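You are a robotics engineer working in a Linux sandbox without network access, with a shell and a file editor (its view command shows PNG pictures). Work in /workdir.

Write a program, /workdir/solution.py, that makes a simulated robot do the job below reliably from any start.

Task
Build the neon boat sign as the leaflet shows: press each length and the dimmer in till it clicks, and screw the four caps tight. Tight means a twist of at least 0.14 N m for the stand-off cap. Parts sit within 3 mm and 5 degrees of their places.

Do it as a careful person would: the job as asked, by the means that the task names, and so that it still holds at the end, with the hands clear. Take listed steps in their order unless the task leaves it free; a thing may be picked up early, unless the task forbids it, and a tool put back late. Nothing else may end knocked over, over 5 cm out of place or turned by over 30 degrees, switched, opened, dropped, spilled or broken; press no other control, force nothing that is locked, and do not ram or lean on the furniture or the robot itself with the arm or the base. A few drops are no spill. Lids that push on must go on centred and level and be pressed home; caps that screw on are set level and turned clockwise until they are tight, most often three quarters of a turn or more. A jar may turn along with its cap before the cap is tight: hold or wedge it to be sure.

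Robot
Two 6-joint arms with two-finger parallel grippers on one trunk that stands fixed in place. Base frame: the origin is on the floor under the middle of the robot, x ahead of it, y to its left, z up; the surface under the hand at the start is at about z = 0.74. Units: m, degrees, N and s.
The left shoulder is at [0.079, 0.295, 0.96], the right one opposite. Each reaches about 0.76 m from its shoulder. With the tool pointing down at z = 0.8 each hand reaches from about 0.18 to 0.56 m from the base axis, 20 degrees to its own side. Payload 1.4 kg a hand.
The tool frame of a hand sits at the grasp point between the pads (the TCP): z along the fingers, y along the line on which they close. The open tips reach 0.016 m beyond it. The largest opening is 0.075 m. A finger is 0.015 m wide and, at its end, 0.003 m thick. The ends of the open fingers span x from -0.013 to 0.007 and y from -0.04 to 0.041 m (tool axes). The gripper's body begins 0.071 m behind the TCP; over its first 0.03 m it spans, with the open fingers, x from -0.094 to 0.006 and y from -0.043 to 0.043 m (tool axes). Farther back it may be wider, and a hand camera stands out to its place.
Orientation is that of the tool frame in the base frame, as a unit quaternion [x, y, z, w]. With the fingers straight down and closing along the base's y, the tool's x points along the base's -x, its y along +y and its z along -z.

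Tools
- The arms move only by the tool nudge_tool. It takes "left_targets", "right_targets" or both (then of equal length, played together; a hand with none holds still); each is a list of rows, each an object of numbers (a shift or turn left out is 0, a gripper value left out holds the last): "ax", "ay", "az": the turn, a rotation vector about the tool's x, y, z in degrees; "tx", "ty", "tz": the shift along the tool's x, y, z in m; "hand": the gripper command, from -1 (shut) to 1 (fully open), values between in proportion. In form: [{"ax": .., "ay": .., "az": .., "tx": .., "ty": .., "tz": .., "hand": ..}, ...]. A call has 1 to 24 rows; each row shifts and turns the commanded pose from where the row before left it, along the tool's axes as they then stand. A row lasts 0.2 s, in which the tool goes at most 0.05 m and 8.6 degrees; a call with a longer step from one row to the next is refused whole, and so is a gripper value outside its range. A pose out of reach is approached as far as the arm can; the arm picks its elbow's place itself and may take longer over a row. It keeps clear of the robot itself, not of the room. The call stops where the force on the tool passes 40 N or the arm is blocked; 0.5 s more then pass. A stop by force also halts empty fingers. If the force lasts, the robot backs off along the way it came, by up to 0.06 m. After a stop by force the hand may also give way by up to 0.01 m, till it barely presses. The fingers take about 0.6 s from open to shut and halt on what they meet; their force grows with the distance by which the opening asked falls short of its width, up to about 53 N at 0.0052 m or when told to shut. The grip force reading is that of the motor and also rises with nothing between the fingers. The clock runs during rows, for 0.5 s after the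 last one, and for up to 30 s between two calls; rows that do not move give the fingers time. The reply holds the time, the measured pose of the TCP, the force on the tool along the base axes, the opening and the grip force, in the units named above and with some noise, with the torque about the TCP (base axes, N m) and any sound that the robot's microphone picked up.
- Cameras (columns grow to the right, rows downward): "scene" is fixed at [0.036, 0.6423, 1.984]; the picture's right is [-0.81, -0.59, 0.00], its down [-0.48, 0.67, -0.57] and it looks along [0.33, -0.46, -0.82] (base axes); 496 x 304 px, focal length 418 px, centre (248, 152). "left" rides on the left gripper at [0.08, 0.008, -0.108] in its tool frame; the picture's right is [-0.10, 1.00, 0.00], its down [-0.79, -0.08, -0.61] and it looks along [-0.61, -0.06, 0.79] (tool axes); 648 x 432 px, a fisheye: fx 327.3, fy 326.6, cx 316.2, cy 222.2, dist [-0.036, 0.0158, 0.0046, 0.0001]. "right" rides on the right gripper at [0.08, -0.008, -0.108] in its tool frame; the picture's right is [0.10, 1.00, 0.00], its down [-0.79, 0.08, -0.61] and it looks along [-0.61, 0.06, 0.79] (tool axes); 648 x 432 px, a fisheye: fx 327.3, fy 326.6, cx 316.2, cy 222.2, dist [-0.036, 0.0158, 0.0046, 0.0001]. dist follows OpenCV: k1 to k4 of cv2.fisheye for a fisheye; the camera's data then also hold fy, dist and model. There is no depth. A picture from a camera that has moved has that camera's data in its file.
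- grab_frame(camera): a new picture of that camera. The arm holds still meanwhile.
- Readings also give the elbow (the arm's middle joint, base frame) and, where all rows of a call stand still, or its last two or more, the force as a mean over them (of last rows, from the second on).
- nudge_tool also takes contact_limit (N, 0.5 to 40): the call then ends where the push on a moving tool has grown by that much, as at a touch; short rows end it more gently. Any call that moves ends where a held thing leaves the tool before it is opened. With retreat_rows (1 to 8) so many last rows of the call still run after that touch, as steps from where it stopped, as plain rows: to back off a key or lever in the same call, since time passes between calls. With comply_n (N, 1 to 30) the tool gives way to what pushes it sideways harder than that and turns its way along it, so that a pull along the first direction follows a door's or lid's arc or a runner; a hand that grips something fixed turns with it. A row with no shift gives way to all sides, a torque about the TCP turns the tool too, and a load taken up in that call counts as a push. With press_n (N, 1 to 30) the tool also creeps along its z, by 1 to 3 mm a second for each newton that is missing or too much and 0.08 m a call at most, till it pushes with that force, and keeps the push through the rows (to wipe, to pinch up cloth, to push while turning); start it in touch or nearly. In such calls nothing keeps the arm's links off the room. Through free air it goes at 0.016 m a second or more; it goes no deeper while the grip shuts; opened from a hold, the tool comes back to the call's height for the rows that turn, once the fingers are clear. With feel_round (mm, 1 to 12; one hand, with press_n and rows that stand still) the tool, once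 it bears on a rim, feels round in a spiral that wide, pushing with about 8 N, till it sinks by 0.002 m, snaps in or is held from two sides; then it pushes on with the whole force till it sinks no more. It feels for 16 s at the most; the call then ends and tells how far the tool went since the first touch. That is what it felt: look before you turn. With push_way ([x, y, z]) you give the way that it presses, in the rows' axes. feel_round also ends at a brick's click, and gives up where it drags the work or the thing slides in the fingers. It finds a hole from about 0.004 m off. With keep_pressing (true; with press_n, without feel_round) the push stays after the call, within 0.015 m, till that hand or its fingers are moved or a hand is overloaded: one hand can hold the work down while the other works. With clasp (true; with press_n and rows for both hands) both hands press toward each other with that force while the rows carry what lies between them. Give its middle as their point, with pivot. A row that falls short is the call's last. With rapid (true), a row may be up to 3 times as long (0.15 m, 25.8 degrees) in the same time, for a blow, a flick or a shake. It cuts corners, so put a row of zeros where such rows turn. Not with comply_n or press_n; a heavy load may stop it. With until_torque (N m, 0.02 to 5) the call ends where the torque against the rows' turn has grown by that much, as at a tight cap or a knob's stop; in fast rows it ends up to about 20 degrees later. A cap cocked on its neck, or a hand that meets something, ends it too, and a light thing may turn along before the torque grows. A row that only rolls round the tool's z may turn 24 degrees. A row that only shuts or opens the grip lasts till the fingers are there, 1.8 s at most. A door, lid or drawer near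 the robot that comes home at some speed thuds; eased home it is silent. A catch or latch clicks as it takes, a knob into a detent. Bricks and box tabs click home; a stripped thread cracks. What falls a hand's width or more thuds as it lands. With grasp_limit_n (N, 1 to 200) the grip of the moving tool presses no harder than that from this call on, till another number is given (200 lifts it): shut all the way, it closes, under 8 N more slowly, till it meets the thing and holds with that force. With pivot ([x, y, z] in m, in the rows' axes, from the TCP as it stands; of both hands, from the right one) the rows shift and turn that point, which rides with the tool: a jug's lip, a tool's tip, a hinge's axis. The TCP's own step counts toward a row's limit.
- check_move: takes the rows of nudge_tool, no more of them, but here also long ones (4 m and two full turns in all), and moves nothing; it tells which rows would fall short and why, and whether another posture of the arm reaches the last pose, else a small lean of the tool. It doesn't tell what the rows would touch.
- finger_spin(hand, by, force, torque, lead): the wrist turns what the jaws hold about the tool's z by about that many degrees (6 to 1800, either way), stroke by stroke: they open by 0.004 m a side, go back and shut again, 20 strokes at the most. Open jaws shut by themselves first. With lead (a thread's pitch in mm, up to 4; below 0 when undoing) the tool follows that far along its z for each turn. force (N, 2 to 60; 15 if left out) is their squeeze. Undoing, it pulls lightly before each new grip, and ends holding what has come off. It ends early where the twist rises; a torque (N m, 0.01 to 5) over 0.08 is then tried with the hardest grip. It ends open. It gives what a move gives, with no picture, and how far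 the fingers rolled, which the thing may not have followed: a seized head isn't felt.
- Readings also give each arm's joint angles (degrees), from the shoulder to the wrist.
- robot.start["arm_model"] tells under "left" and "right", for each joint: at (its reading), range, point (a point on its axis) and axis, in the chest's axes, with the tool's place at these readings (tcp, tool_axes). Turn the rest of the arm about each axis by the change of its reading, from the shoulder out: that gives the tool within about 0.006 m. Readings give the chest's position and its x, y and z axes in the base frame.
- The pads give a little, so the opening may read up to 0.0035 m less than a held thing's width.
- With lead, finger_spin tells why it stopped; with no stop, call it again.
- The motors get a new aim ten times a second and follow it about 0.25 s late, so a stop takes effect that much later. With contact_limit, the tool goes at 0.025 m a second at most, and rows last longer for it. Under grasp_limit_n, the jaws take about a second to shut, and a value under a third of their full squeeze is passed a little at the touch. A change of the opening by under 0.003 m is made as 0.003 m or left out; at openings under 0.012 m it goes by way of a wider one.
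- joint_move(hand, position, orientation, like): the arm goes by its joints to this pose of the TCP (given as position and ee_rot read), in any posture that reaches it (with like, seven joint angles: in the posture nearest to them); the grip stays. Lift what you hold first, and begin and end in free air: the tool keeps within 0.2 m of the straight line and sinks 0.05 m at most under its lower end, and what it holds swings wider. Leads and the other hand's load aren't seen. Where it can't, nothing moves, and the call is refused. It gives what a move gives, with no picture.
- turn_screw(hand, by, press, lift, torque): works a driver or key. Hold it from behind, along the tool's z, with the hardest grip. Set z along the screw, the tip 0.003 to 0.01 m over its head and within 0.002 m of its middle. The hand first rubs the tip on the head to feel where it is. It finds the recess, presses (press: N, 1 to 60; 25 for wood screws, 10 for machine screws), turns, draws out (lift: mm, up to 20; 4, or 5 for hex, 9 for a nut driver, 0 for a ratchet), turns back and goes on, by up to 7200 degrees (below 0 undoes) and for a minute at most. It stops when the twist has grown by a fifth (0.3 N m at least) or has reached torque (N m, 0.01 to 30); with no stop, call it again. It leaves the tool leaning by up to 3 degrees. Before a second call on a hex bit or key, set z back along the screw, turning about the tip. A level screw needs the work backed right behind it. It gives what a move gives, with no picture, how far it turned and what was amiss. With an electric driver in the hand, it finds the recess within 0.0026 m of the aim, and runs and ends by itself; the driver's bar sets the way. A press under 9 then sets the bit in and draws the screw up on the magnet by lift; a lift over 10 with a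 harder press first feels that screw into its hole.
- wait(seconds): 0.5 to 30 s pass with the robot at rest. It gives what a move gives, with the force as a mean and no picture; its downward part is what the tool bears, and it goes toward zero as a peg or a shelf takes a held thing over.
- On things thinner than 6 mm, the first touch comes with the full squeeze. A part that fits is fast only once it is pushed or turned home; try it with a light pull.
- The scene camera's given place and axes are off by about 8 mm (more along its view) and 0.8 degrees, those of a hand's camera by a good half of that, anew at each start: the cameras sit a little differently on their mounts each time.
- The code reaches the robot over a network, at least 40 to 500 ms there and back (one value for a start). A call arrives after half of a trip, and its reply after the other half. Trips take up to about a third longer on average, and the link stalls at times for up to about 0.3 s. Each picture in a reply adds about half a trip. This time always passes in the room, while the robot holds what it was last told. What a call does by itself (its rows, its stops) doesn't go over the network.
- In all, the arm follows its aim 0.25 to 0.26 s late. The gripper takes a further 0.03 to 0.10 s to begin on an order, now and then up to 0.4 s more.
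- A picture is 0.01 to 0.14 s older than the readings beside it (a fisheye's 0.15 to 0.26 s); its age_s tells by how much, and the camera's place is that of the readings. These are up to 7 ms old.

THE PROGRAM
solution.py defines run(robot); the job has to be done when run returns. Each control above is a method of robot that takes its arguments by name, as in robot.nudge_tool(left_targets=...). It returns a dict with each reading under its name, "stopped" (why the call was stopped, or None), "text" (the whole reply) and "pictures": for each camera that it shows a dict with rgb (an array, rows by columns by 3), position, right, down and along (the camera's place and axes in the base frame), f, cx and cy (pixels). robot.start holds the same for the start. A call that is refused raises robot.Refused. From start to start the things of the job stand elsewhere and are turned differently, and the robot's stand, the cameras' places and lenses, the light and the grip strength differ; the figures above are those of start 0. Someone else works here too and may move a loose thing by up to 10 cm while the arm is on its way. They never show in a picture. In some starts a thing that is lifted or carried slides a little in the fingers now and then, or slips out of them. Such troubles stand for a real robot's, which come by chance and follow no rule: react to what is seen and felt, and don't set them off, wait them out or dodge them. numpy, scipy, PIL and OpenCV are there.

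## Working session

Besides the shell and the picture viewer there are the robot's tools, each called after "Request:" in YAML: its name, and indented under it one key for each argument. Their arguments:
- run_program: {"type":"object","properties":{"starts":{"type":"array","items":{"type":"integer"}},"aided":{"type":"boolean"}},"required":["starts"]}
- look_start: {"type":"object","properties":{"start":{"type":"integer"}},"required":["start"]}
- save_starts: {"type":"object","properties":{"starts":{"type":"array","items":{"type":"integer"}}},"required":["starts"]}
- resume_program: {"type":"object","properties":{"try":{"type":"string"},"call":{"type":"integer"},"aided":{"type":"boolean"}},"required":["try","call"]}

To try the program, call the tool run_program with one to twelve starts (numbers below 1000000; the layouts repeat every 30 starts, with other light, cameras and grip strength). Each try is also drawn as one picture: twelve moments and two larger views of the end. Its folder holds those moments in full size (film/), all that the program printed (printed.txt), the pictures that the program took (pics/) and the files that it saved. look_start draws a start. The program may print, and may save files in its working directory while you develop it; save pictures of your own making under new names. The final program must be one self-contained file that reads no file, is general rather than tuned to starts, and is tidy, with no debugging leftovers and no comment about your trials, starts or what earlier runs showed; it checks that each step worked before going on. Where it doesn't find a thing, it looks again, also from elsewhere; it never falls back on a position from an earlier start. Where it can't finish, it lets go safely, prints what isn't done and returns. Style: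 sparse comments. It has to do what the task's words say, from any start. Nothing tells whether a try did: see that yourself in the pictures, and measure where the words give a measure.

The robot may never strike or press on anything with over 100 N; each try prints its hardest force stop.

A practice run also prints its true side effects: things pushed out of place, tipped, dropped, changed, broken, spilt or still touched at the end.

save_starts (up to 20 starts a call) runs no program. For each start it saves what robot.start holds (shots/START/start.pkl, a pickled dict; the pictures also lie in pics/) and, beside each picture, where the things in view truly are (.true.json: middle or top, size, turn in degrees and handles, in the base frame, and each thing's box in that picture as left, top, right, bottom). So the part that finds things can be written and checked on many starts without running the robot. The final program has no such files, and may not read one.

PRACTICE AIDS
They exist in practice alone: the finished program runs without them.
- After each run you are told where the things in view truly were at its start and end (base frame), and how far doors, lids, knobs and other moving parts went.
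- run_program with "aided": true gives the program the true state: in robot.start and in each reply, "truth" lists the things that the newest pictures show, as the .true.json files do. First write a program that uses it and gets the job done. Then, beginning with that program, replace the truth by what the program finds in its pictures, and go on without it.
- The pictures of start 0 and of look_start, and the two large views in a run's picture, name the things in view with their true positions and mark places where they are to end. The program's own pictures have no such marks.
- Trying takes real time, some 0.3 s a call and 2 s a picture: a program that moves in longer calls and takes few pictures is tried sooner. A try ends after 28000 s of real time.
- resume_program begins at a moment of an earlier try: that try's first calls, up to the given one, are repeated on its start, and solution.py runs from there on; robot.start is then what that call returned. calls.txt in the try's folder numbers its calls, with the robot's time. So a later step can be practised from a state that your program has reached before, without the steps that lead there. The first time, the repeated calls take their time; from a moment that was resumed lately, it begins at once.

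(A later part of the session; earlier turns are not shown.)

```bash
cd /workdir && cat src/60_plan.py
```

```text
# ---------------------------------------------------------------- planning grasps

PITCHES = (-30, -15, 0, 12, 24, 33, 41, 47, 52)
ROLLS, SKEWS = (0, -7, 7, -13, 13, -20, 20), (0, -16, 16, -30, 30, -40, 40, -49, 49, -57, 57)  # for parts that lie awkwardly
PAD = np.array([(x, 0, z) for x, z in grid(np.arange(-20, 6.5, 0.5), np.arange(0, 16.1, 0.5)) if x > -4.5 - 0.9 * (16 - z)]) * MM
GAP = 0.0045  # between an open finger and the part
HOVER = 0.04
EASY_ROLL = 3.2  # the cost up to which a length is rolled where it lies
LAST_RESORT = 20
SPREAD = np.linspace(0.013, 0.063, 6)  # openings by which one finger draws a length from its side onto its foot


def grip_sites(shape, askew):
    """Where a part can be gripped: points, the headings of the pads there, the spans between them, and the room to an end."""
    if len(shape.line) == 1:
        return np.zeros((15, 3)), np.arange(0, 180, 12), np.full(15, shape.width), np.ones(15)
    line = resample(shape.line, 0.002)
    picks = np.unique(np.linspace(2, len(line) - 3, min(len(line) - 4, 19 if askew else 25)).round().astype(int))
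    headings = np.degrees(np.arctan2(*tangents(line)[picks, 1::-1].T))
    sites = line[picks], headings, np.full(len(picks), shape.width), 0.002 * np.minimum(picks, len(line) - 1 - picks)
    if askew and 0 < shape.length < 0.055:
        ends = np.outer((0, -1, 1), (0, 0.3 * shape.width - 0.0002, 0)), [90] * 3, [shape.length] * 3, [1] * 3
        return [np.concatenate(both) for both in zip(sites, ends)]
    return sites


def lowest_pad(pitch):
    """How far ahead of the tool's origin the lower part of a pad lies, and how far below it the pad ends."""
    pad = PAD @ (turn(1, -pitch) @ DOWN).T
    return pad[pad[:, 2] < pad[:, 2].min() + 0.0065, 0].mean(), -pad[:, 2].min()


class Grasps:
    """Tool poses in a part's frame, before and after the fingers have squared it up, with openings and costs."""

    def __init__(self, shape, askew=False):
        rolls, skews = (ROLLS, SKEWS if len(shape.line) > 1 else (0,)) if askew else ((0,), (0,))
        pitches = PITCHES + (28, 37, 44, 50, 54) * askew
        tips = (0.0025, 0.0058) if shape.radius < 0.04 else (0.0025,)
        sites = grip_sites(shape, askew)
        site, about, pitch, roll, skew, tip = grid(range(len(sites[0])), (0, 180), pitches, rolls, skews, tips).T
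        sites, headings, span, room = (a[site.astype(int)] for a in sites)
        by_ends = span > shape.width
        roll, skew = roll * np.sqrt(0.012 / span), np.where(by_ends, 0.3 * skew, skew)
        slant, sine, cosine = np.sin(np.radians(abs(roll))), np.sin(np.radians(abs(skew))), np.cos(np.radians(skew))
        across = (span + np.where(pitch > 30, 0.018, 0.011) * sine) / cosine
        opening = np.round(across + 2 * GAP, 3)
        tip = np.maximum(tip, 0.0012 + (GAP + 0.0027) * slant)
        bite = shape.height - tip - across * slant  # of the upper finger
        ahead, below = np.array([*map(lowest_pad, pitches)])[(pitch[:, None] == pitches).argmax(1)].T
        rise = (tip + across / 2 * slant - 0.007) / np.cos(np.radians(roll)) + below
        centre = pose(turn(2, headings), sites + 0.007 * UP)
        hand = pose(turn(2, about)) @ pose(turn(1, -pitch) @ DOWN, np.c_[-ahead, 0 * rise, rise])
        cost = (((pitch - 5) / 38) ** 2 + 2 * (pitch > 50) + (tip > 0.0055) + (skew / 14) ** 2 + (roll / 9) ** 2 + 3 * (bite < 0.0045)
                + (norm(sites - shape.centre) / 0.06) ** 2 + np.where(by_ends, 1.5 + 2 * sites.any(1) + (skew / 7) ** 2, grip_flaws(shape, sites)))
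        sound = (bite > (0.0028 if shape.name == 'cap' else 0.004)) & (room > across / 2 * sine + 0.003) & (opening < WIDE_OPEN)
        self.tools, self.squared = (centre @ pose(turn(2, skew) @ turn(0, roll)) @ hand)[sound], (centre @ hand)[sound]
        self.sites, self.opening, self.cost = sites[sound], opening[sound], cost[sound]


def grip_flaws(shape, sites):
    """Costs for gripping in a tight bend or at the very end."""
    if len(shape.line) == 1:
        return 0
    line, (sites, back) = resample(shape.line, 0.002), np.unique(sites, axis=0, return_inverse=True)
    near = norm(sites[:, None] - line) < 0.008
    along = tangents(line)
    bend = np.array([angle_between(along[n][0], along[n][-1]) for n in near])
    return ((bend / 40) ** 2 + 0.25 * (8 - near.sum(1)).clip(0) ** 1.5)[back.ravel()]


grasps_for = functools.lru_cache(4)(Grasps)


@functools.cache
def touches_for(shape):
    """Poses in which one fingertip lies on a length's upper side, near its foot, and leaves it room to roll."""
    about, skew, pitch, roll, along = grid((0, 180), (0, -15, 15, -30, 30), (-15, 0, 12, 24), (0, 8, 16), (-0.3, 0, 0.3)).T
    rot = turn(2, skew) @ turn(0, -roll) @ turn(2, about) @ turn(1, -pitch) @ DOWN
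    points = apply(pose(rot), np.where(about[:, None, None], *(finger(FINGER_POINTS, side, SPREAD[0]) for side in (-1, 1))))
    flat, early, late = (points @ turn(0, -angle)[:, 2] for angle in (0, 20, 60))
    rows, corner = np.arange(len(rot)), early.argmin(1)
    clear = (flat.min(1) > flat[rows, corner] - 0.001) & (late.min(1) > late[rows, corner] - 0.001)
    spots = np.c_[along * shape.line[-1, 0], np.tile((0.0035, 0.012), (len(rot), 1))]
    cost = ((pitch - 5) / 38) ** 2 + (skew / 25) ** 2 + ((roll - 6) / 12) ** 2 + 2 * abs(along)
    return pose(rot, spots - points[rows, corner])[clear], cost[clear]


@functools.cache
def pokes_for(shape, pitches=PITCHES):
    """Poses, openings and costs for pressing a part about its middle: with shut fingertips, or one at each end of a chord."""
    sites = []
    for a, b in itertools.combinations_with_replacement(shape.line[1:-1], 2):
        span, off = norm(b - a), norm((a + b) / 2 - shape.centre)
        if off < 0.025 if span == 0 else off < 0.005 and shape.width + 0.008 < span < WIDE_OPEN + 0.003:
            headings = np.degrees(np.arctan2(*(b - a)[1::-1])) + np.array([90, 270]) if span else np.arange(0, 360, 20)
            sites += [(*(a + b)[:2] / 2, heading, max(round(span - 0.003, 3), 0), off) for heading in headings]
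    (x, y, heading, opening, off), pitch = np.repeat(sites, len(pitches), 0).T, np.tile(pitches, len(sites))
    hands = pose(turn(1, -np.array(pitches)) @ DOWN)
    hands[:, :3, 3] = [-p[p[:, 2] < p[:, 2].min() + 0.0005].mean(0) for p in apply(hands, fingers(0))]
    tools = flat_pose(x, y, shape.height, heading) @ np.tile(hands, (len(sites), 1, 1))
    return tools, opening, (pitch / 30) ** 2 + (off / 0.006) ** 2 + (opening / 0.06) ** 2


def weakness(arm, tools, wanted):
    """A cost for poses in which the arm cannot press hard."""
    cost, slants = np.zeros(wanted.shape), grid(*[(-0.15, 0, 0.15)] * 2, (-1,))
    cost[wanted] = 0.2 * arm.pushes(arm.sagged_joints(tools[wanted]), tools[wanted][:, :3, 3], 30, slants)[1].min(-1)
    return cost


def strain(arm, tools, lift=HOVER):
    """A cost for joints near their limits and a hand near the body, at the poses or above them; infinite out of reach."""
    cost = 0
    for q in (arm.sagged_joints(tools), arm.sagged_joints(shifted(tools, lift * UP))):
        margin = np.nan_to_num(np.minimum(q - arm.low, arm.high - q), nan=-1)
        near = np.sum((1 - margin / (12, 12, 28, 12, 12, 12)).clip(0) ** 2, -1)
        room = np.where(margin.min(-1) > 3, 1.0, 0.0)
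        close = (room > 0) & (tools[..., 0, 3] < 0.36)
        room[close] = off_body(arm.hand, q[close])
        cost = np.maximum(cost, np.where(room > 0, 4 * near + (q[..., 5] / 130) ** 2 + (4 - room / 0.007).clip(0) ** 2, np.inf))
    return cost


def clearances(relief, arm, tools, openings, wanted):
    """The hand's clearance at the wanted poses, each with its opening."""
    room = np.full(wanted.shape, -1.0)
    openings = np.broadcast_to(openings, wanted.shape)
    for opening in np.unique(openings[wanted]):
        chosen = wanted & (openings == opening)
        room[chosen] = relief.clearance(arm, tools[chosen], opening)
    return room


def rate(relief, arm, tools, openings):
    cost = strain(arm, tools)
    return np.where(clearances(relief, arm, tools, openings, np.isfinite(cost)) > 0.0005, cost, np.inf)


def rate_seats(bench, relief, arm, place, holds):
    """For tool poses in the part's frame: the cost of seating it, the part's pose there, and how far short of home it stays."""
    shape = place.shape
    yaw, lean = grid(shape.turns, (0, -5, 5, -10, 10, -16, 16, -23, 23) if shape.on_side else (0,)).T
    slope = np.sin(np.radians(lean))
    seats = bench.board @ place.seat @ pose(turn(2, yaw)) @ pose(turn(0, lean), np.c_[0 * slope, 3 * slope, 6 * abs(slope)] * MM)
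    tools = seats @ holds[:, None]
    cost = strain(arm, tools) + 0.8 * (lean != 0) + (lean / 9) ** 2
    room = np.minimum(*(clearances(relief, arm, tools, shape.width + gap, np.isfinite(cost)) for gap in (0, 0.006)))
    short = (0.0008 - room).clip(0)
    cost = np.where(short < 0.0075, cost + (short > 0) + (short / 0.004) ** 2 + weakness(arm, tools, short < 0.0075), np.inf)
    best = cost.argmin(1)
    rows = np.arange(len(holds))
    return cost[rows, best], seats[best], short[rows, best]


def lever(shape, sites):
    """A cost for grips far from a part's middle, which tilt it when it is pressed."""
    off = norm(sites - shape.centre)
    return (off ** 2 - off.min() ** 2) / 0.014 ** 2


def repeats(failed, arm, holds):
    """A cost for holds like those that have failed."""
    gaps = [untwist(inv(move.hold) @ holds) / np.repeat((0.02, 0.4), 3) for move in failed if move.arm is arm]
    return sum(1.5 * np.exp(-norm(gap) ** 2) for gap in gaps)


def diverse(cost, grasps, count):
    """Indices of cheap grasps that differ from one another."""
    chosen, cost = [], cost.copy()
    while len(chosen) < count and np.isfinite(cost.min()):
        chosen.append(cost.argmin())
        alike = np.einsum('ij,nij->n', grasps.tools[chosen[-1], :3, :3], grasps.tools[:, :3, :3]) > 2.9
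        cost[alike] += 1.5
        cost[chosen[-1]] = np.inf
    return chosen


def set_down(shape, hold):
    """The tool's pose, from a spot on the table, at which the held part or a finger meets the table."""
    points = np.r_[shape.points, apply(hold, fingers(shape.span(hold) + 0.003))]
    return shifted(hold, -points[:, 2].min() * UP)


def homeward(arm, frame):
    return (arm_root(arm.hand) - frame[:3, 3]) * (1, 1, 0)


class Move:
    """What an arm is to do with a part: 'seat' it, 'roll' it onto its foot, 'carry' it to a spot on the table,
    'draw' it nearer, or press it home, by a 'poke' or a 'regrip'."""

    def __init__(self, kind, cost, arm, thing, hold, squared=None, opening=0, spot=None):
        self.kind, self.cost, self.arm, self.thing = kind, cost, arm, thing
        self.hold, self.squared, self.opening, self.spot = hold, squared, opening, spot
        self.origin = thing and thing.pose[:3, 3]


def cheapest(moves):
    return min((move for move in moves if move and np.isfinite(move.cost)), key=lambda move: move.cost, default=None)


def plan_press(bench, arms, place, failed):
    """Plans how to press a part that lies loose in its place; each kind of move that has failed counts against it."""
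    shape, relief, moves = place.shape, Relief(bench), []
    grasps = grasps_for(shape)
    kinds = {'poke': pokes_for(shape), 'regrip': (grasps.tools, grasps.opening - 0.002, grasps.cost + lever(shape, grasps.sites) + 3)}
    for arm, (kind, (holds, openings, cost)) in itertools.product(arms, kinds.items()):
        tools = bench.board @ place.seat @ holds
        cost = cost + rate(relief, arm, shifted(tools, (kind == 'poke') * MM * UP), openings) + repeats(failed, arm, holds)
        cost += weakness(arm, tools, np.isfinite(cost)) + sum(1.5 + (move.arm is arm) for move in failed if move.kind == kind)
        moves.append(Move(kind, cost.min(), arm, None, holds[cost.argmin()], opening=openings[cost.argmin()]))
    return cheapest(moves)


class Planner:
    """Plans the next move that brings a loose part to its place."""

    def __init__(self, bench, arms, thing, place, failed=()):
        self.bench, self.arms, self.thing, self.place, self.failed = bench, arms, thing, place, failed
        self.relief, self.emptied = Relief(bench), Relief(bench, thing)
        self.final = grasps_for(place.shape)
        self.seat_costs = {arm: self.final.cost + self.seating(arm) for arm in arms}

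    def seating(self, arm):
        cost = rate_seats(self.bench, self.relief, arm, self.place, self.final.tools)[0]
        return cost + lever(self.place.shape, self.final.sites) + repeats(self.failed, arm, self.final.tools)

    def best(self):
        if self.thing.shape is not self.place.shape:
            roll = self.roll(self.thing.pose)
            if roll and roll.cost < EASY_ROLL + 2 * self.thing.carries:
                return roll
            return cheapest([self.carry(False) or roll, self.draw()])
        direct = None if is_raised(self.thing.pose) else cheapest(map(self.direct, self.arms))
        if direct and direct.cost < min(cost.min() for cost in self.seat_costs.values()) + 3.5 * (1 + self.thing.carries):
            return direct
        return cheapest([direct, self.carry(True)]) or cheapest([self.carry(False), self.draw()])

    def direct(self, arm):
        cost = rate(self.relief, arm, self.thing.pose @ self.final.tools, self.final.opening) + self.seat_costs[arm]
        best = cost.argmin()
        return Move('seat', cost[best], arm, self.thing, self.final.tools[best], self.final.squared[best], self.final.opening[best])

    def has_room(self, lies, way):
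        swept = apply(lies, self.thing.shape.line)[:, None] + np.outer(np.arange(0, 0.026, 0.004), way)
        return self.emptied.room_below(self.emptied.fine, swept.reshape(-1, 3)) > -0.002 and self.bench.is_on_table(swept)

    def draw(self):
        """For a part at the end of an arm's reach: a pull at its top with the shut fingertips."""
        lies = self.thing.pose
        arm = min(self.arms, key=lambda arm: norm(homeward(arm, lies)))
        if len(self.thing.shape.line) == 1 or norm(homeward(arm, lies)) < 0.6 or not self.has_room(lies, unit(homeward(arm, lies))):
            return None
        holds, openings, cost = pokes_for(self.thing.shape, (33, 41, 47, 52, 55, 57))
        holds, cost = holds[openings == 0], cost[openings == 0] + LAST_RESORT
        cost += rate(self.relief, arm, shifted(lies @ holds, 0.002 * UP), 0) + repeats(self.failed, arm, holds)
        return Move('draw', cost.min(), arm, self.thing, holds[cost.argmin()])

    def roll(self, lies):
        shape = self.thing.shape
        if not self.has_room(lies, lies[:3, 1]):
            return None
        holds, cost = touches_for(shape)
        tools, moves = shifted(lies @ holds, -0.003 * UP), []
        cost = cost + sum(1.5 for move in self.failed if move.kind == 'roll' and norm(move.origin - lies[:3, 3]) < 0.05)
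        for arm in self.arms:
            cramped = (0.27 - norm(tools[:, :2, 3] - arm_root(arm.hand)[:2])).clip(0)  # there the shoulder presses askew
            costs = cost + (cramped / 0.04) ** 2 + strain(arm, tools) + repeats(self.failed, arm, holds)
            for opening in np.arange(SPREAD[0], SPREAD[-1] + 0.006, 0.005):
                costs[clearances(self.emptied, arm, tools, opening, np.isfinite(costs)) < 0] = np.inf
            moves.append(Move('roll', costs.min(), arm, self.thing, holds[costs.argmin()], opening=SPREAD[0]))
        return cheapest(moves)

    def rolls_easily(self, lies):
        roll = self.roll(lies)
        return roll and roll.cost < EASY_ROLL - 1

    def picks(self):
        grasps = grasps_for(self.thing.shape, True)
        return [rate(self.relief, arm, self.thing.pose @ grasps.tools, grasps.opening) + grasps.cost
                + repeats(self.failed, arm, grasps.tools) for arm in self.arms]

    def carry(self, last):
        """A move on the table: the last one before seating, or else one toward a handier spot."""
        shape, (spots, crowded) = self.thing.shape, self.bench.free_spots(self.thing.shape, self.thing)
        finals = [(arm, i) for arm in self.arms for i in diverse(self.seat_costs[arm], self.final, 4)]
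        if not finals or not len(spots):
            return None
        if last:
            after = np.array([self.seat_costs[arm][i] + strain(arm, spots @ self.final.tools[i]) for arm, i in finals])
        else:
            root = arm_root(min(finals, key=lambda f: self.seat_costs[f[0]][f[1]])[0].hand)
            after = (abs(norm(spots[:, :2, 3] - root[:2]) - 0.36)[None] / 0.05) ** 1.5
        chance = self.thing.carries * np.random.default_rng(self.thing.carries).random(len(spots))
        worth = after.min(0) + crowded + 2 * norm(spots[:, :2, 3] - self.thing.pose[:2, 3]) + chance
        order = np.argsort(worth)[:np.isfinite(worth).sum()]
        spots, worth, follow = spots[order], worth[order], after.argmin(0)[order]
        grasps, options = grasps_for(shape, True), []
        for arm, picks in zip(self.arms, self.picks):
            for index in diverse(picks, grasps, 4):
                hold = set_down(shape, grasps.squared[index])
                cost = picks[index] + worth + strain(arm, spots @ hold)
                options += [(cost[s], arm, index, hold, s) for s in np.argsort(cost)[:150] if np.isfinite(cost[s])]
        for cost, arm, index, hold, s in sorted(options, key=lambda o: o[0]):
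            checks = [(arm, hold)] + [(a, self.final.tools[i]) for a, i in finals[follow[s]:follow[s] + last]]
            if (all(self.emptied.clearance(a, shifted(spots[s] @ h, MM * UP), shape.span(h) + 0.01) > 0 for a, h in checks)
                    and (shape is shape.upright or self.rolls_easily(spots[s]))):
                return Move('carry', cost + 2.5, arm, self.thing, grasps.tools[index], grasps.squared[index],
                            grasps.opening[index], spots[s])
        return None
```

```bash
cd /workdir && cat src/70_hands.py src/85_caps.py
```

```text
# ---------------------------------------------------------------- getting about and looking

HOME = np.array([0.0, 5, 5, 75, 0, 0])
GAZE = unit(np.array([0, -0.2, 1]))  # toward the free part of a hand's picture
VIEW_ANGLES = grid(np.arange(-90, 91, 15), np.arange(-30, 46, 7.5), np.arange(-24, 25, 12))


class Cell:
    """Both arms at the bench."""

    def __init__(self, robot):
        self.robot, self.sounds = robot, []
        self.arms = {hand: Arm(robot, hand, self.sounds) for hand in SIDE}
        self.calibration = Calibration(self.arms)
        self.bench = Bench(self.calibration)
        self.busy, self.held, self.grasp, self.first_grasp = self.arms['left'], None, None, None
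        self.board_in_doubt, self.misses, self.dropped, self.random = False, [], set(), np.random.default_rng(0)

    @property
    def clicked(self):
        return bool(self.sounds) and self.sounds[-1][0] == 'snap'

    def listen_anew(self):
        """Forgets what has been heard. A pop before any click means that a part near the hand has come out of its clips."""
        seated = [place for place in self.bench.places if place.state == 'seated' and place.shape.name != 'cap']
        if seated and self.sounds and self.sounds[0][0] == 'pop':
            min(seated, key=lambda p: norm(apply(self.bench.board @ p.seat, p.shape.line) - self.sounds[0][1]).min()).state = 'loose'
        self.sounds.clear()

    def load(self, tools):
        return apply(tools @ inv(self.grasp), self.held.shape.points[::7])

    def route(self, arm, goal):
        """A joint path that keeps the hand and its load off the things on the table, and off the robot."""
        def room(q):
            tools = arm.tool_at(q)
            below = relief.clearance(arm, tools, arm.width)
            if self.held:
                below = np.minimum(below, relief.room_below(relief.fine, self.load(tools)))
            return np.c_[below, off_body(arm.hand, q) + 0.01]

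        relief = Relief(self.bench)
        ends = np.array([arm.q, goal])
        first, last = np.minimum(room(ends) - 0.004, 0.03)
        for drawn in sorted(grid(*[(0, 0.2, 0.5, 1)] * 2), key=sum):
            needs = (first, np.minimum(np.maximum(first, last) + 0.03 * drawn.any(), 0.03), last)
            path = np.r_[ends[:1], ends + drawn[:, None] * (HOME - ends) * (0, 1, 1, 1, 1, 0), ends[1:]]
            if all(np.all(room(np.linspace(a, b, int(abs(b - a).max() / 2) + 2)) > need) for a, b, need in zip(path, path[1:], needs)):
                break
        return [b for a, b in zip(path, path[1:]) if abs(b - a).max() > 0.01] or [goal]

    def park(self, arm):
        parked = HOME + (60 * SIDE[arm.hand], 0, 0, 0, 0, 0)
        if abs(arm.q - parked).max() > 5:
            arm.glide(self.route(arm, parked))

    def travel(self, arm, tools, opening=None):
        """Goes to the first of the poses and on through the others, with the other arm out of the way."""
        goals = arm.joints(np.array(tools))
        if np.isnan(goals).any():
            raise Trouble('a pose is out of reach')
        self.busy = arm
        for other in self.arms.values():
            if other is not arm:
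                self.park(other)
        arm.glide([*self.route(arm, goals[0]), *goals[1:]], opening)

    def view(self, arm, point, distance, wish=(0, -10, 0), room=0.04, rate_eyes=None):
        """Takes a picture of a point, with the tool's heading, pitch and roll near those wished for."""
        point = np.array(point, float)
        away = point - arm_root(arm.hand)
        heading, pitch, roll = VIEW_ANGLES.T
        rot = turn(2, np.degrees(np.arctan2(away[1], away[0])) + heading) @ turn(1, -pitch) @ turn(0, roll) @ DOWN @ arm.mount[:3, :3]
        eyes = point - distance * rot @ GAZE
        tools = pose(rot, eyes) @ inv(arm.mount)
        cost = strain(arm, tools, 0) + norm((VIEW_ANGLES - wish) / (45, 20, 20)) ** 2 + (rate_eyes(eyes) if rate_eyes else 0)
        hidden = np.all(abs(np.linspace(eyes, point, 12)) < np.add(BASE_CORNER, 0.02), -1).any(0)
        cost[hidden | (clearances(Relief(self.bench), arm, tools, WIDE_OPEN, np.isfinite(cost)) < room)] = np.inf
        with contextlib.suppress(Trouble):
            if np.isfinite(cost.min()):
                self.travel(arm, [tools[cost.argmin()]], None if self.held else WIDE_OPEN)
                return arm.look()
        return None

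    def nearest_arm(self, point):
        return self.arms['left' if point[1] > 0 else 'right']

    def survey(self):
        """Looks over the table, and calibrates each camera on its fingers and each arm on the board."""
        pictures = []
        for arm in self.arms.values():
            side = SIDE[arm.hand]
            spots = ((0.36, 0.55), (0.6, 0.55), (0.6, 0.27), (0.33, 0.25), (0.3, 0), (0.47, 0))
            own = [p for p in (self.view(arm, (x, side * y, TABLE_Z), 0.37) for x, y in spots) if p]
            self.find_mount(arm, own)
            self.calibrate(arm, own)
            pictures += own
        for picture in pictures:
            picture.place(self.arms[picture.hand].tool_at(picture.q))
            self.bench.note(picture)
            picture.shrink()

    def find_mount(self, arm, pictures):
        """Finds the camera on the hand; if the fingers do not stand out, it looks at them over more of the table."""
        for x, y in grid((0.55, 0.45, 0.65), (0.45, 0.3, 0.6)):
            mount = fit_mount(arm.hand, pictures) if pictures else None
            if mount is not None:
                arm.mount = mount
                for picture in pictures:
                    picture.set_mount(mount)
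                    picture.shrink()
                return
            pictures += filter(None, [self.view(arm, (x, SIDE[arm.hand] * y, TABLE_Z), 0.2)])
        raise Trouble('the %s camera does not show the fingers' % arm.hand)

    def add_board_view(self, picture):
        """Finds the board near where it is expected, or else anywhere."""
        picture.place(self.arms[picture.hand].tool_at(picture.q))
        fit = self.calibration.views and find_board_near(picture, self.bench.places, [self.bench.board])
        fit = fit or search_board(picture, self.bench.places)
        if fit:
            self.calibration.add(picture, fit)
        picture.shrink()
        return bool(fit)

    def board_views(self, arm):
        for heading, x, y in grid((0, 40), (0.45, 0.38, 0.52), (-0.05, -0.18, 0.08)):
            picture = self.view(arm, (x, y, TABLE_Z), 0.34, (SIDE[arm.hand] * heading, -10, 0))
            if picture:
                yield picture
        raise Trouble('the board is nowhere to be seen')

    def find_board_again(self, arm):
        for picture in self.board_views(arm):
            fit = search_board(picture, self.bench.places)
            closer = fit and self.view(arm, fit.pose[:3, 3], 0.25)
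            fit = closer and find_board_near(closer, self.bench.places, [fit.pose])
            if fit:
                self.calibration.move_board(fit.pose)
                self.board_in_doubt = False
                self.bench.note(picture)
                return

    def calibrate(self, arm, pictures):
        side = SIDE[arm.hand]
        if not sum(self.add_board_view(p) for p in pictures[:-4:-1]):
            any(map(self.add_board_view, self.board_views(arm)))
        wishes = (((0, 0), (-50, 0, 0)), ((0.05, 0.05), (0, 25, 20)), ((0.03, -0.07), (0, 20, -20)),
                  ((-0.06, -0.04), (50, -10, 0)), ((-0.05, 0.07), (0, -15, 0)), ((0.02, 0.08), (70, 5, 0)))
        for (x, y), wish in wishes:
            picture = self.view(arm, self.bench.board[:3, 3] + (x, side * y, 0), 0.22, wish)
            if picture:
                self.add_board_view(picture)
# ---------------------------------------------------------------- screwing the caps tight

CAP_OPENING = 0.034
CAP_LIFT = 0.02  # takes the fingers over the cap and its neighbours
CAP_GRIP = 34  # so light that the fingers slip before a thread suffers
TIGHT = 0.17  # N m
STROKE_STEP = 7.5
LEAST_TURN, USUAL_TURN, MOST_TURN = 900, 1040, 1700  # degrees that a cap takes from its stud's tip to tight
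CAP_NUDGES = np.array([(-0.5, 0), (-0.5, 0), (-1.7, 0), (0.7, 0), (-0.5, 1), (-0.5, -1), (-2.9, 0), (1.9, 0),
                       (-1.7, -1.2), (0.7, 1.2), (-1.7, 1.2), (0.7, -1.2)]) * MM  # along and across the line of sight
ABOUT_CAP = np.diag(1 / np.r_[0.003, 0.003, 0.0025, np.radians([2, 2, 6])])


def longest_stroke(relief, arm, seat, hold):
    """A cap's poses along the longest clockwise turn that the hand can give it from this grip."""
    caps = seat @ pose(turn(2, -np.arange(0, 720, STROKE_STEP)))
    free = rate(relief, arm, caps @ hold, CAP_OPENING) < 3
    run = max(np.split(np.arange(len(free)), np.flatnonzero(~free)), key=len)[1:]
    return caps[run[max(len(run) - 20, 0) // 2:][:20]]


class CapFitter(Fitter):
    def set_on_stud(self, arm, place):
        """Lowers the held cap at one spot after another, till it drops over its stud."""
        board, seat, _ = self.bring(arm, place)
        for along, across in CAP_NUDGES:
            ray = line_of_sight(arm, board)
            aimed = shifted(seat, along * ray * (1, 1, 0) + across * np.cross(UP, ray))
            board = self.line_up(arm, place, board, aimed)
            arm.sink_to(board @ seat @ self.grasp, 0.001)
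            board, (off, *_) = self.gauge(arm, place, board, seat)
            log('  along %.1f across %.1f z %.1f slope %.2f'%(off[:2]@ray[:2]*1000,off@np.cross(UP,ray)*1000,off[2]*1000,ray[2])) #dbg
            if off[2] < STUD.height - 0.0027 and norm(off[:2]) < 0.006:
                return self.leave(arm, place, board)
            farther = np.clip((STUD.height - off[2]) / ray[2], -0.004, 0.004)  # it rests on the stud's tip, which tells its distance
            self.grasp = self.first_grasp = inv(shifted(arm.tool @ inv(self.grasp), farther * board[:3, :3] @ ray)) @ arm.tool
            arm.sink_to(self.hover(arm, board @ aimed), 0)
        raise Trouble('the cap does not go onto its stud')

    def choose_stroke(self, place):
        """An arm, and its poses on the board for a long stroke; a different one at each try."""
        relief, board, options = Relief(self.bench), self.bench.board, []
        for arm, (pitch, hold) in itertools.product(self.arms.values(), zip(PITCHES, grasps_for(place.shape).tools[::2])):
            tools = longest_stroke(relief, arm, board @ place.seat, hold) @ hold
            if len(tools) > 3:
                options.append((40 / (len(tools) - 1) + (pitch / 45) ** 2 + strain(arm, tools).max() / 2, arm, inv(board) @ tools))
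        if not options:
            raise Trouble('a cap is out of reach')
        _, arm, tools = sorted(options, key=lambda option: option[0])[(place.tries - 1) % min(len(options), 3)]
        return arm, tools

    def grip_cap(self, arm, place, tool):
        """Comes down around a cap that sits on its stud, and grips it."""
        for _ in range(3):
            arm.settle(arm.near(tool, CAP_LIFT * UP), ABOUT_CAP, 0.7, 3)
            above=arm.miss(arm.near(tool, CAP_LIFT * UP)) #dbg
            arm.ease(tool)
            miss=arm.miss(tool) #dbg
            if arm.miss(tool)[2] > -0.008:
                arm.settle(tool, ABOUT_CAP, 1, 2)
            log('  cap miss',above[:3]*1000,miss[:3]*1000,arm.miss(tool)[:3]*1000) #dbg
            if norm(arm.miss(tool)[:3]) < 0.007:
                break
        else:
            raise Trouble('the fingers do not get round the cap')
        arm.grip(0, grasp_limit_n=CAP_GRIP)
        if arm.width < 0.01 and place.turned < 100 and place.tries > 1:
            place.state, self.last_seen = 'empty', tool[:3, 3]
            self.dropped.add(place.shape)
        if abs(arm.width - place.shape.width) > 0.003:
            raise Trouble('the fingers have missed the cap')

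    def stroke(self, arm, axis, degrees):
        """Turns the gripped cap clockwise; gives how far it went, and whether the twist stopped it."""
        start, resisted = arm.tool, False
        spins = pose(turn(2, -np.arange(0, degrees + 1, STROKE_STEP)[1:]), -0.003 * UP)
        path = arm.joints(axis @ spins @ inv(axis) @ start)
        try:
            arm.glide(path[np.cumprod(~np.isnan(path[:, 0]), dtype=bool)], until_torque=TIGHT)
        except Trouble as stop:
            resisted = 'torque' in str(stop)
            if not resisted:
                raise
        return -yaw_of(arm.tool @ inv(start)), resisted

    def screw_tight(self, place):
        """Turns a cap stroke by stroke, till it resists the twist again and again."""
        arm, tools = self.choose_stroke(place)
        opening = min(self.widest_opening(arm, self.bench.board @ tool, CAP_OPENING) for tool in tools[::2])
        log('CAP',arm.hand,place.seat[:2,3],'stroke',(len(tools)-1)*STROKE_STEP,'tilt %.0f'%angle_between(tools[0,:3,2],-UP),'open',opening,'t',self.robot.time,'call',self.robot.count) #dbg
        board, stops = self.come_over(arm, tools[0], arm.near(self.bench.board @ tools[0], CAP_LIFT * UP), opening), 0
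        while True:
            hh=cap_height(self,board,place) #dbg
            self.grip_cap(arm, place, board @ tools[0])
            turned, resisted = self.stroke(arm, board @ place.seat, (len(tools) - 1) * STROKE_STEP)
            log('  stroke',round(turned),resisted,'sum %.0f'%place.turned,hh,'w %.1f'%(arm.width*1000),'M',arm.reply[arm.hand+'_moment'],'board',board[:2,3]*1000,'%.1f'%yaw_of(board),'t',self.robot.time) #dbg
            place.turned += turned
            arm.grip(opening)
            stops = resisted * (1 + stops * (turned < 35))
            if stops >= (2 if place.turned > USUAL_TURN else 4) or place.turned > MOST_TURN:
                break
            done = tools[:max(round(turned / STROKE_STEP), 1)]
            back = np.r_[[shifted(arm.tool, CAP_LIFT * part * UP) for part in (0.5, 1)], shifted(board @ done[:0:-2], CAP_LIFT * UP)]
            back = arm.joints(np.r_[back, [arm.near(board @ tools[0], CAP_LIFT * UP)]])
            arm.glide(back[~np.isnan(back[:, 0])])
            board = self.sight(arm, board)
        probe(self,arm,board,place,tools,opening) #dbg
        self.back_out(arm)
        self.calibration.move_board(board)
        if not resisted or place.turned < LEAST_TURN * (place.tries < 3):
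            place.turned = min(place.turned, LEAST_TURN)
            raise Trouble('the cap does not screw tight')
        place.state = 'seated'
```

```bash
cd /workdir && cat src/80_work.py
```

```text
# ---------------------------------------------------------------- picking and placing

GRIP_FORCE = 45
IN_GRIP = (0.0012, 0.0008, 0.0012, 1.5, 1.5, 2.5)
SLID, CAP_SLID = (0.006, 0.004, 0.006, 10, 10, 5), (0.003, 0.003, 0.003, 3, 3, 1)


def way_out(tool):
    """Upward along the plane of the pads."""
    closing = tool[:3, 1]
    return unit(UP - closing * closing[2])


def fingertips(arm):
    return apply(arm.tool, (0, 0, 0.014))


def bear_on(arm, touch):
    """Sets the fingertips on a part with a light push; gives how far below it they are aimed."""
    arm.settle(arm.raised(touch, 0.006), arm.aiming_weights([fingertips(arm)]), 2)
    depth = 0.003 + 0.025 * jacobian(arm.hand, arm.q)[2, 1] ** 2
    arm.sink_to(touch, depth)
    return depth


def fills_grip(arm, span):
    return max(span - 0.011, 0.003) < arm.width < span + 0.004


def least_share(thing):
    """How much of a loose part's outline has to show."""
    return 0.5 if thing.shape.name == 'cap' else 0.55 if is_raised(thing.pose) else 0.7


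class Handler(Cell):
    """Moves loose parts about."""

    def widest_opening(self, arm, tool, least):
        relief = Relief(self.bench)
        room = relief.clearance(arm, tool, least)
        for extra in (0.012, 0.008, 0.004):
            if all(relief.clearance(arm, tool, least + e) >= min(room, 0.001) for e in np.arange(0.002, extra + 0.003, 0.002)):
                return least + extra
        return least

    def confirm(self, thing, picture, fit):
        """Brings a part's pose up to date; if the fit does not show it, the part has to be found anew."""
        log('  spot',picture.number,thing.shape.name,fit.count,'%.2f'%fit.share,'sd %.1f'%(1000*np.sqrt(np.trace(fit.covariance[:2,:2]))),untwist(inv(thing.pose)@fit.pose)*S6) #dbg
        raised = is_raised(thing.pose)
        if fit.share < least_share(thing) or np.sqrt(np.trace(fit.covariance[:2, :2])) > (0.01 if raised else 0.0065):
            self.misses.append(thing.pose[:3, 3])
            self.bench.forget(thing)
            self.bench.note(picture)
            raise Trouble('the %s does not lie where it was seen' % thing.shape.name)
        thing.pose, thing.distance = settled(fit.pose), norm(fit.pose[:3, 3] - picture.camera[:3, 3])

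    def find_foot(self, thing, contrary):
        """Looks at a length on its side from beside it, to tell its sharp-edged foot from its rounded top."""
        def rate_eyes(eyes):
            x, y, z = apply(inv(thing.pose), eyes).T
            return ((np.degrees(np.arctan2(abs(y), z)) - 43) / 6) ** 2 + (x / 0.12) ** 2

        middle = thing.pose[:3, 3]
        views = (self.view(self.nearest_arm(middle), middle, distance, room=0.02, rate_eyes=rate_eyes)
                 for distance in max(0.13 + thing.shape.radius, 0.18) + np.array([0, 0.04, 0.09]))
        picture = next(filter(None, views), None)
        if picture:
            facing = apply(inv(thing.pose), picture.camera[:3, 3])[1] > 0
            _, (_, toward), (_, away) = fit_resting(picture, thing.shape, thing.pose @ pose(turn(2, 0 if facing else 180)), WIDE)
            log('  FOOT',picture.number,'eye',apply(inv(thing.pose),picture.camera[:3,3])*1000,[round(float(f.misfit*f.visible),1) for f in (toward,away)],contrary) #dbg
            fit = toward if shows_crease(picture, thing.shape, toward.pose) != contrary else away
            fit.share = max(toward.share, away.share)
            self.confirm(thing, picture, fit)
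        thing.foot_known = True

    def overlook(self, arm, thing, tool):
        """Looks at a part from a little behind a pose of the hand; gives the picture and the part's pose as this arm sees it."""
        expected = thing.pose
        overlooks = np.r_[tool @ pose(None, np.outer((0.09, 0.07, 0.05), -UP)), [shifted(tool, HOVER * UP)]]
        self.travel(arm, [overlooks[np.isfinite(strain(arm, overlooks, 0)).argmax()]], WIDE_OPEN)
        picture = arm.look()
        ways = fit_resting(picture, thing.shape, expected, WIDE)
        log('  ways',[round(float(f.misfit*f.visible),1) for _,f in ways]) #dbg
        shape, fit = likeliest(ways)
        self.confirm(thing, picture, fit)
        if shape is not thing.shape:
            thing.shape, thing.foot_known = shape, False
            raise Trouble('the %s rests on another side than expected' % shape.name)
        lies = pose(expected[:3, :3], fit.pose[:3, 3]) if shape.name == 'cap' else ways[shape is not shape.upright][1].pose
        thing.pose = settled(lies)
        return picture, lies

    def approach(self, move):
        """Brings the hand to just over a part, by two pictures; gives the part's pose as this arm sees it."""
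        arm, thing, shape, planned = move.arm, move.thing, move.thing.shape, move.thing.pose
        first, lies = self.overlook(arm, thing, planned @ move.hold)
        if norm(apply(planned, shape.line) - apply(thing.pose, shape.line)).max() > 0.012:
            raise Trouble('the %s has moved' % shape.name)
        tool = lies @ move.hold
        opening = move.opening if move.squared is None else self.widest_opening(arm, thing.pose @ move.hold, move.opening)
        way = way_out(tool)
        arm.glide(arm.joints(np.array([shifted(tool, 0.04 * way), arm.near(tool, 0.02 * way)])), opening)
        for reaches in ((8, 5, 3), WIDE):
            if is_raised(lies):
                fit = fit_shape([first, arm.look()], shape, lies, (0.006, 0.006, 0.006, 5, 5, 3), (12, *reaches))
            else:
                fit = fit_shape([arm.look()], shape, lies, (0.003, 0.003, 0.0015, 0.3, 0.3, 2), reaches)
            log('  close',fit.count,'%.2f'%fit.share,untwist(inv(lies)@fit.pose)*S6,'open',opening,'z %.1f'%(1000*(fit.pose[2,3]-TABLE_Z))) #dbg
            if fit.share > 0.75 * least_share(thing) and norm(fit.pose[:3, 3] - lies[:3, 3]) < 0.015:
                return fit.pose
        raise Trouble('the %s has moved' % shape.name)

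    def roll_over(self, move):
        """Sets one fingertip on a length that lies on its side and spreads the fingers, which tips it onto its foot."""
        arm, thing = move.arm, move.thing
        lies = self.approach(move)
        touch = lies @ move.hold
        bear_on(arm, touch)
        log('  touch miss',apply(inv(lies),arm.tool[:3,3])*1000-move.hold[:3,3]*1000,'F',arm.force) #dbg
        self.bench.remove(thing)
        thing = Thing(thing.shape.upright, thing.pose @ pose(None, (0, 0.0135, 0)))
        self.bench.things.append(thing)
        arm.send(np.linspace(arm.aim, arm.aim + arm.nod(arm.q, 0.005), len(SPREAD))[1:], SPREAD[1:])
        log('  drag miss',apply(inv(lies),arm.tool[:3,3])*1000-move.hold[:3,3]*1000,'F',arm.force,'w',arm.width) #dbg
        arm.glide(arm.joints(np.array([shifted(touch, height * UP) for height in (0.015, HOVER)])))
        self.overlook(arm, thing, shifted(touch, lies[:3, 1] * 0.012))
        log('  ROLLED') #dbg

    def draw_nearer(self, move):
        """Pulls at a part's top, which makes it slide or tumble toward the arm."""
        arm, thing = move.arm, move.thing
        touch = self.approach(move) @ move.hold
        depth, way = bear_on(arm, touch), unit(homeward(arm, touch))
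        log('  touch miss',arm.miss(touch)*S6,'F',arm.force) #dbg
        tips = pose(None, fingertips(arm))
        end = shifted(tips @ twist(np.r_[0, 0, 0, 0.12 * np.cross(way, UP)]) @ inv(tips) @ arm.tool, 0.028 * way)
        thing.pose, thing.foot_known = shifted(thing.pose, 0.012 * way), False
        arm.glide(arm.joints(shifted(blend(arm.tool, end, 10), -depth * UP)))
        log('  draw miss',arm.miss(end)*S6,'F',arm.force) #dbg
        arm.glide(arm.joints(np.array([shifted(end, height * UP) for height in (0.015, HOVER)])))
        self.overlook(arm, thing, shifted(touch, 0.012 * way))

    def close_on(self, arm, shape, lies, hold, leeway):
        """Comes down around a part and grips it; gives how far the hand was off along its pads."""
        tool = lies @ hold
        arm.ease(tool)
        arm.settle(tool, tries=3)
        log('  grip miss',arm.miss(tool)*S6) #dbg
        miss = arm.miss(tool)[:3]
        if max(abs(miss @ tool[:3, 1]), 1.4 * -miss[2], norm(miss) / 2) > leeway:
            raise Trouble('the fingers do not get round the %s' % shape.name)
        along_pads = untwist(inv(tool) @ arm.tool) * (1, 0, 1, 0, 1, 0)
        arm.grip(0, grasp_limit_n=GRIP_FORCE)
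        if not fills_grip(arm, shape.span(hold)):
            raise Trouble('the fingers have missed the %s' % shape.name)
        return twist(along_pads)

    def take(self, move):
        arm, thing = move.arm, move.thing
        off = self.close_on(arm, thing.shape, self.approach(move), move.hold, 0.009 if is_raised(thing.pose) else 0.006)
        self.grasp = self.first_grasp = move.squared @ off
        self.bench.remove(thing)
        self.held = thing
        arm.glide(arm.joints(np.array([shifted(arm.tool, HOVER * UP)])))
        self.check_hold(arm, arm.look())

    @property
    def span(self):
        return self.held.shape.span(self.grasp)

    def check_hold(self, arm, picture):
        """Finds how the part sits in the fingers; gives its pose and its shape as squashed by them."""
        def attempt(scale, spreads, reaches):
            shape = held.squashed(self.grasp, scale)
            return fit_shape([picture], shape, arm.tool @ inv(self.first_grasp), spreads, reaches,
                             apply(self.grasp, (0, 0, 0.012)), arm.tool @ inv(self.grasp)), shape

        def doubt(attempted):
            return 4 * attempted[0].misfit * attempted[0].visible + attempted[0].surprise

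        held = self.held.shape
        if not fills_grip(arm, self.span):
            raise Trouble('the %s has slipped out' % held.name)
        squash = (arm.width + 0.0008) / self.span
        scales = (1,) if held.name == 'cap' else (1, 0.96, 0.92) if squash > 0.85 else squash + np.array([0, -0.04, 0.04])
        wide = CAP_SLID if held.name == 'cap' else SLID
        SHOTS[-1].update(held=held.name,grasp=self.grasp,first=self.first_grasp,side=held is not held.upright) #dbg
        best = min((attempt(s, IN_GRIP, r) for s in scales for r in ((4, 3, 3), (10, 6, 4, 3, 3))), key=doubt)
        slid = min((attempt(s, wide, (18, 14, 10, 6, 4, 3, 3)) for s in scales), key=doubt)
        log('  hold',picture.number,'w %.1f'%(arm.width*1000),best[0].count,'%.2f %.2f'%(best[0].share,slid[0].share),'doubt %.0f %.0f'%(doubt(best),doubt(slid)),untwist(self.first_grasp@inv(arm.tool)@best[0].pose)*S6) #dbg
        better = slid[0].share > max(best[0].share + 0.08, 0.65 * (held.name == 'cap')) or best[0].surprise > 40
        if better and doubt(slid) < doubt(best) - 40:
            log('  SLID',untwist(self.first_grasp@inv(arm.tool)@slid[0].pose)*S6) #dbg
            best, self.first_grasp = slid, inv(slid[0].pose) @ arm.tool
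        self.grasp = inv(best[0].pose) @ arm.tool
        return best[0].pose, best[1]

    def back_out(self, arm):
        tool, way = arm.tool, way_out(arm.tool)
        arm.ease(shifted(tool, 0.008 * way))
        arm.glide(arm.joints(np.array([shifted(tool, 0.016 * way), shifted(tool, 0.016 * way + 0.026 * UP)])))

    def let_go(self, arm, opening):
        self.held = None
        arm.grip(opening)
        self.back_out(arm)

    def put(self, arm, spot):
        thing = self.held
        tool = spot @ set_down(thing.shape, self.grasp)
        self.travel(arm, [shifted(tool, HOVER * UP), arm.near(tool, 0.016 * UP)])
        self.check_hold(arm, arm.look())
        tool = spot @ set_down(thing.shape, self.grasp)
        arm.ease(shifted(tool, -0.006 * UP))
        log('  put miss',arm.miss(tool)*S6,'F',arm.force) #dbg
        if arm.miss(tool)[2] < -0.008:
            raise Trouble('something is in the way of the %s' % thing.shape.name)
        lies = arm.tool @ inv(self.grasp)
        thing.pose, thing.distance, thing.foot_known = flat_pose(*lies[:2, 3], TABLE_Z, yaw_of(lies)), 0.6, False
        self.bench.things.append(thing)
        self.let_go(arm, self.span + 0.012)

    def set_aside(self, arm):
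        """Puts what the hand holds on a free spot of the table."""
        shape = self.held.shape
        spots, crowded = self.bench.free_spots(shape)
        tools = spots @ set_down(shape, self.grasp)
        cost = crowded + strain(arm, tools) + 3 * norm(tools[:, :3, 3] - arm.tool[:3, 3]) + self.random.random(len(tools)) / 2
        best = np.argsort(cost)[:min(np.isfinite(cost).sum(), 300)]
        best = best[Relief(self.bench).clearance(arm, shifted(tools[best], 0.004 * UP), self.span + 0.012) > 0]
        if not len(best):
            raise Trouble('there is no room for the %s' % shape.name)
        self.put(arm, spots[best[0]])


# ---------------------------------------------------------------- fitting parts to the board

PRESSES, POKES = (23, 32, 38), (23, 32, 38, 42)  # N
ENTRY = 0.007  # how far over its seat a part meets the clips' lead-ins
ON_TOP = 0.008  # and how far over it the part rests on the clips
NUDGES = (0, -0.0017, 0.0017, -0.0032, 0.0032)


def key_points(place):
    """Where a part has to go in: at its ends and its clips."""
    return np.r_[place.shape.line[[0, -1]], np.c_[place.clips, np.zeros(len(place.clips))]]


def line_of_sight(arm, board):
    """The way from the camera to the fingertips, in the board's axes, for each metre over the ground."""
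    ray = (fingertips(arm) - apply(arm.tool, arm.mount[:3, 3])) @ board[:3, :3]
    return ray / norm(ray[:2])


class Fitter(Handler):
    def sight(self, arm, board):
        """Finds the held part and the board in one picture; gives the board's pose as this arm sees it."""
        picture = arm.look()
        held = [self.check_hold(arm, picture)] if self.held else []
        SHOTS[-1].update(board=board,states=[p.state for p in self.bench.places]) #dbg
        fit = fit_board(picture, self.bench.places, board, (0.004, 0.004, 0.003, 1, 1, 1), (8, 5, 3, 3), held)
        log('  board',picture.number,fit.count,'%.2f'%fit.share,untwist(inv(board)@fit.pose)*S6,'sd',np.sqrt(np.diag(fit.covariance))[:3]*1000) #dbg
        if fit.share < 0.45:
            self.board_in_doubt = True
            raise Trouble('the board is not where it was')
        return fit.pose

    def come_over(self, arm, tool, above, opening=None):
        """Goes to a pose above one on the board, and notes if the board has shifted."""
        board = self.bench.board
        self.travel(arm, [shifted(board @ tool, HOVER * UP), above], opening)
        seen = self.sight(arm, board)
        if norm((seen @ tool - board @ tool)[:2, 3]) > 0.003:
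            log('  BOARD SHIFTED') #dbg
            self.calibration.move_board(seen)
        return seen

    def hover(self, arm, seat):
        """The pose from which the shoulder lowers the held part into the lead-ins, just clear of the clips."""
        entry = shifted(seat @ self.grasp, ENTRY * UP)
        lowest = apply(arm.raised(entry, 0.01) @ inv(self.grasp), self.held.shape.points)[:, 2].min()
        return arm.raised(entry, 0.01 + seat[2, 3] - SEAT_HEIGHT + CLIP_HEIGHT + 0.005 - lowest)

    def line_up(self, arm, place, board, seat):
        weights = arm.aiming_weights(apply(arm.tool @ inv(self.grasp), key_points(place)))
        arm.settle(self.hover(arm, board @ seat), weights, 2.5, 2)
        board = self.sight(arm, board)
        arm.settle(self.hover(arm, board @ seat), weights, 1.5, 5)
        log('  hover miss',arm.miss(self.hover(arm, board@seat))*S6,'worst %.1f'%abs(weights@arm.miss(self.hover(arm, board@seat))).max()) #dbg
        return board

    def gauge(self, arm, place, board, seat):
        """Looks how far the held part's ends and clip points are from their places; gives the board's pose too."""
        points = key_points(place)
        if self.clicked:
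            return board, 0 * points
        board = self.sight(arm, board)
        off = apply(inv(board) @ arm.tool @ inv(self.grasp), points) - apply(seat, points)
        log('  off',off.T.ravel()*1000,'F',arm.force,true_of(self.robot,place.shape.name)) #dbg
        return board, off

    def press(self, arm, middle, forces=PRESSES):
        """Presses harder and harder till the click, at last leaning over beyond the part's middle."""
        beyond = middle + 0.8 * (middle - fingertips(arm)) * (1, 1, 0)
        with contextlib.suppress(Trouble):
            for force in forces:
                if not self.clicked:
                    arm.push(middle, force)
            if not self.clicked and norm(beyond - middle) > 0.004:
                arm.push(beyond, force)

    def note_click(self, place):
        clicked = self.clicked
        self.listen_anew()
        if clicked and place.shape.name != 'cap':
            place.state = 'seated'

    def bring(self, arm, place):
        """Carries the held part over its place; gives the board's pose, and the part's pose on the board."""
        cost, seat, short = (a[0] for a in rate_seats(self.bench, Relief(self.bench), arm, place, self.grasp[None]))
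        if not np.isfinite(cost):
            raise Trouble('the %s cannot be seated from this grip' % place.shape.name)
        above, seat = arm.raised(shifted(seat @ self.grasp, ENTRY * UP), 0.016), inv(self.bench.board) @ seat
        self.listen_anew()
        return self.come_over(arm, seat @ self.grasp, above), seat, short

    def leave(self, arm, place, board):
        place.state, place.turned = 'loose', 0
        self.let_go(arm, self.widest_opening(arm, self.bench.board @ inv(board) @ arm.tool, place.shape.width + 0.006))
        self.note_click(place)
        log('  end',self.robot.time) #dbg

    def seat(self, arm, places):
        """Lowers the held part into the first place that it fits, and presses it in."""
        place, nudges = places[0], [0, *NUDGES]
        board, seat, short = self.bring(arm, place)
        for attempt, nudge in enumerate(nudges):
            ray = line_of_sight(arm, board)
            aimed = shifted(seat, nudge * ray * (1, 1, 0))
            board = self.line_up(arm, place, board, aimed)
            if place.shape.name == 'wave' and arm.width < 0.009 and len(places) > 1:  # it fills the grip only over its own place
                log('  WRONG TWIN') #dbg
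                self.held.misfits.append(place)
                return self.seat(arm, places[1:])
            arm.sink_to(board @ seat @ self.grasp, -0.003)
            board, off = self.gauge(arm, place, board, seat)
            if not self.clicked and off[:, 2].mean() < max(0.007, short + 0.0025):
                self.press(arm, apply(board @ seat, place.shape.centre))
                log('  PRESSED',place.shape.name,self.clicked,'short %.1f'%(short*1000)) #dbg
                board, off = self.gauge(arm, place, board, seat)
            if off[:, 2].max() < 0.006:
                return self.leave(arm, place, board)
            if attempt == 0:  # heights and distances along the line of sight err together
                nudges[1] = np.clip((off[:, 2].mean() - ON_TOP) / ray[2], -0.003, 0.003)
            arm.sink_to(self.hover(arm, board @ aimed), 0)
        raise Trouble('the %s does not go into its place' % place.shape.name)

    def press_again(self, move, place):
        """Presses a part that lies loose between its clips: with the fingertips on its top, or with a new grip."""
        arm, tool = move.arm, place.seat @ move.hold
        log('TOP',place.shape.name,arm.hand,move.kind,move.opening,move.hold[:3,3]*1000,'cost %.1f'%move.cost,'tilt %.0f'%angle_between(tool[:3,2],-UP),'t',self.robot.time,'call',self.robot.count) #dbg
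        board = self.come_over(arm, tool, arm.near(self.bench.board @ tool, 0.02 * UP), move.opening)
        if move.kind == 'poke':
            arm.settle(arm.raised(shifted(board @ tool, 0.002 * UP), 0.008), arm.aiming_weights([fingertips(arm)]), 2)
            arm.sink_to(board @ tool, 0.002)
            log('  touch',(apply(inv(board),arm.tool[:3,3])-tool[:3,3])*1000,'F',arm.force) #dbg
            self.press(arm, fingertips(arm), POKES)
        else:
            arm.settle(arm.near(board @ tool, 0.02 * UP), tries=2)
            self.close_on(arm, place.shape, shifted(board @ place.seat, MM * UP), move.hold, 0.006)
            self.press(arm, apply(board @ place.seat, place.shape.centre))
            arm.grip(move.opening)
        log('  PRESSED',place.shape.name,self.clicked) #dbg
        self.back_out(arm)
        self.note_click(place)
        if place.state != 'seated':
            raise Trouble('the %s does not click' % place.shape.name)
```

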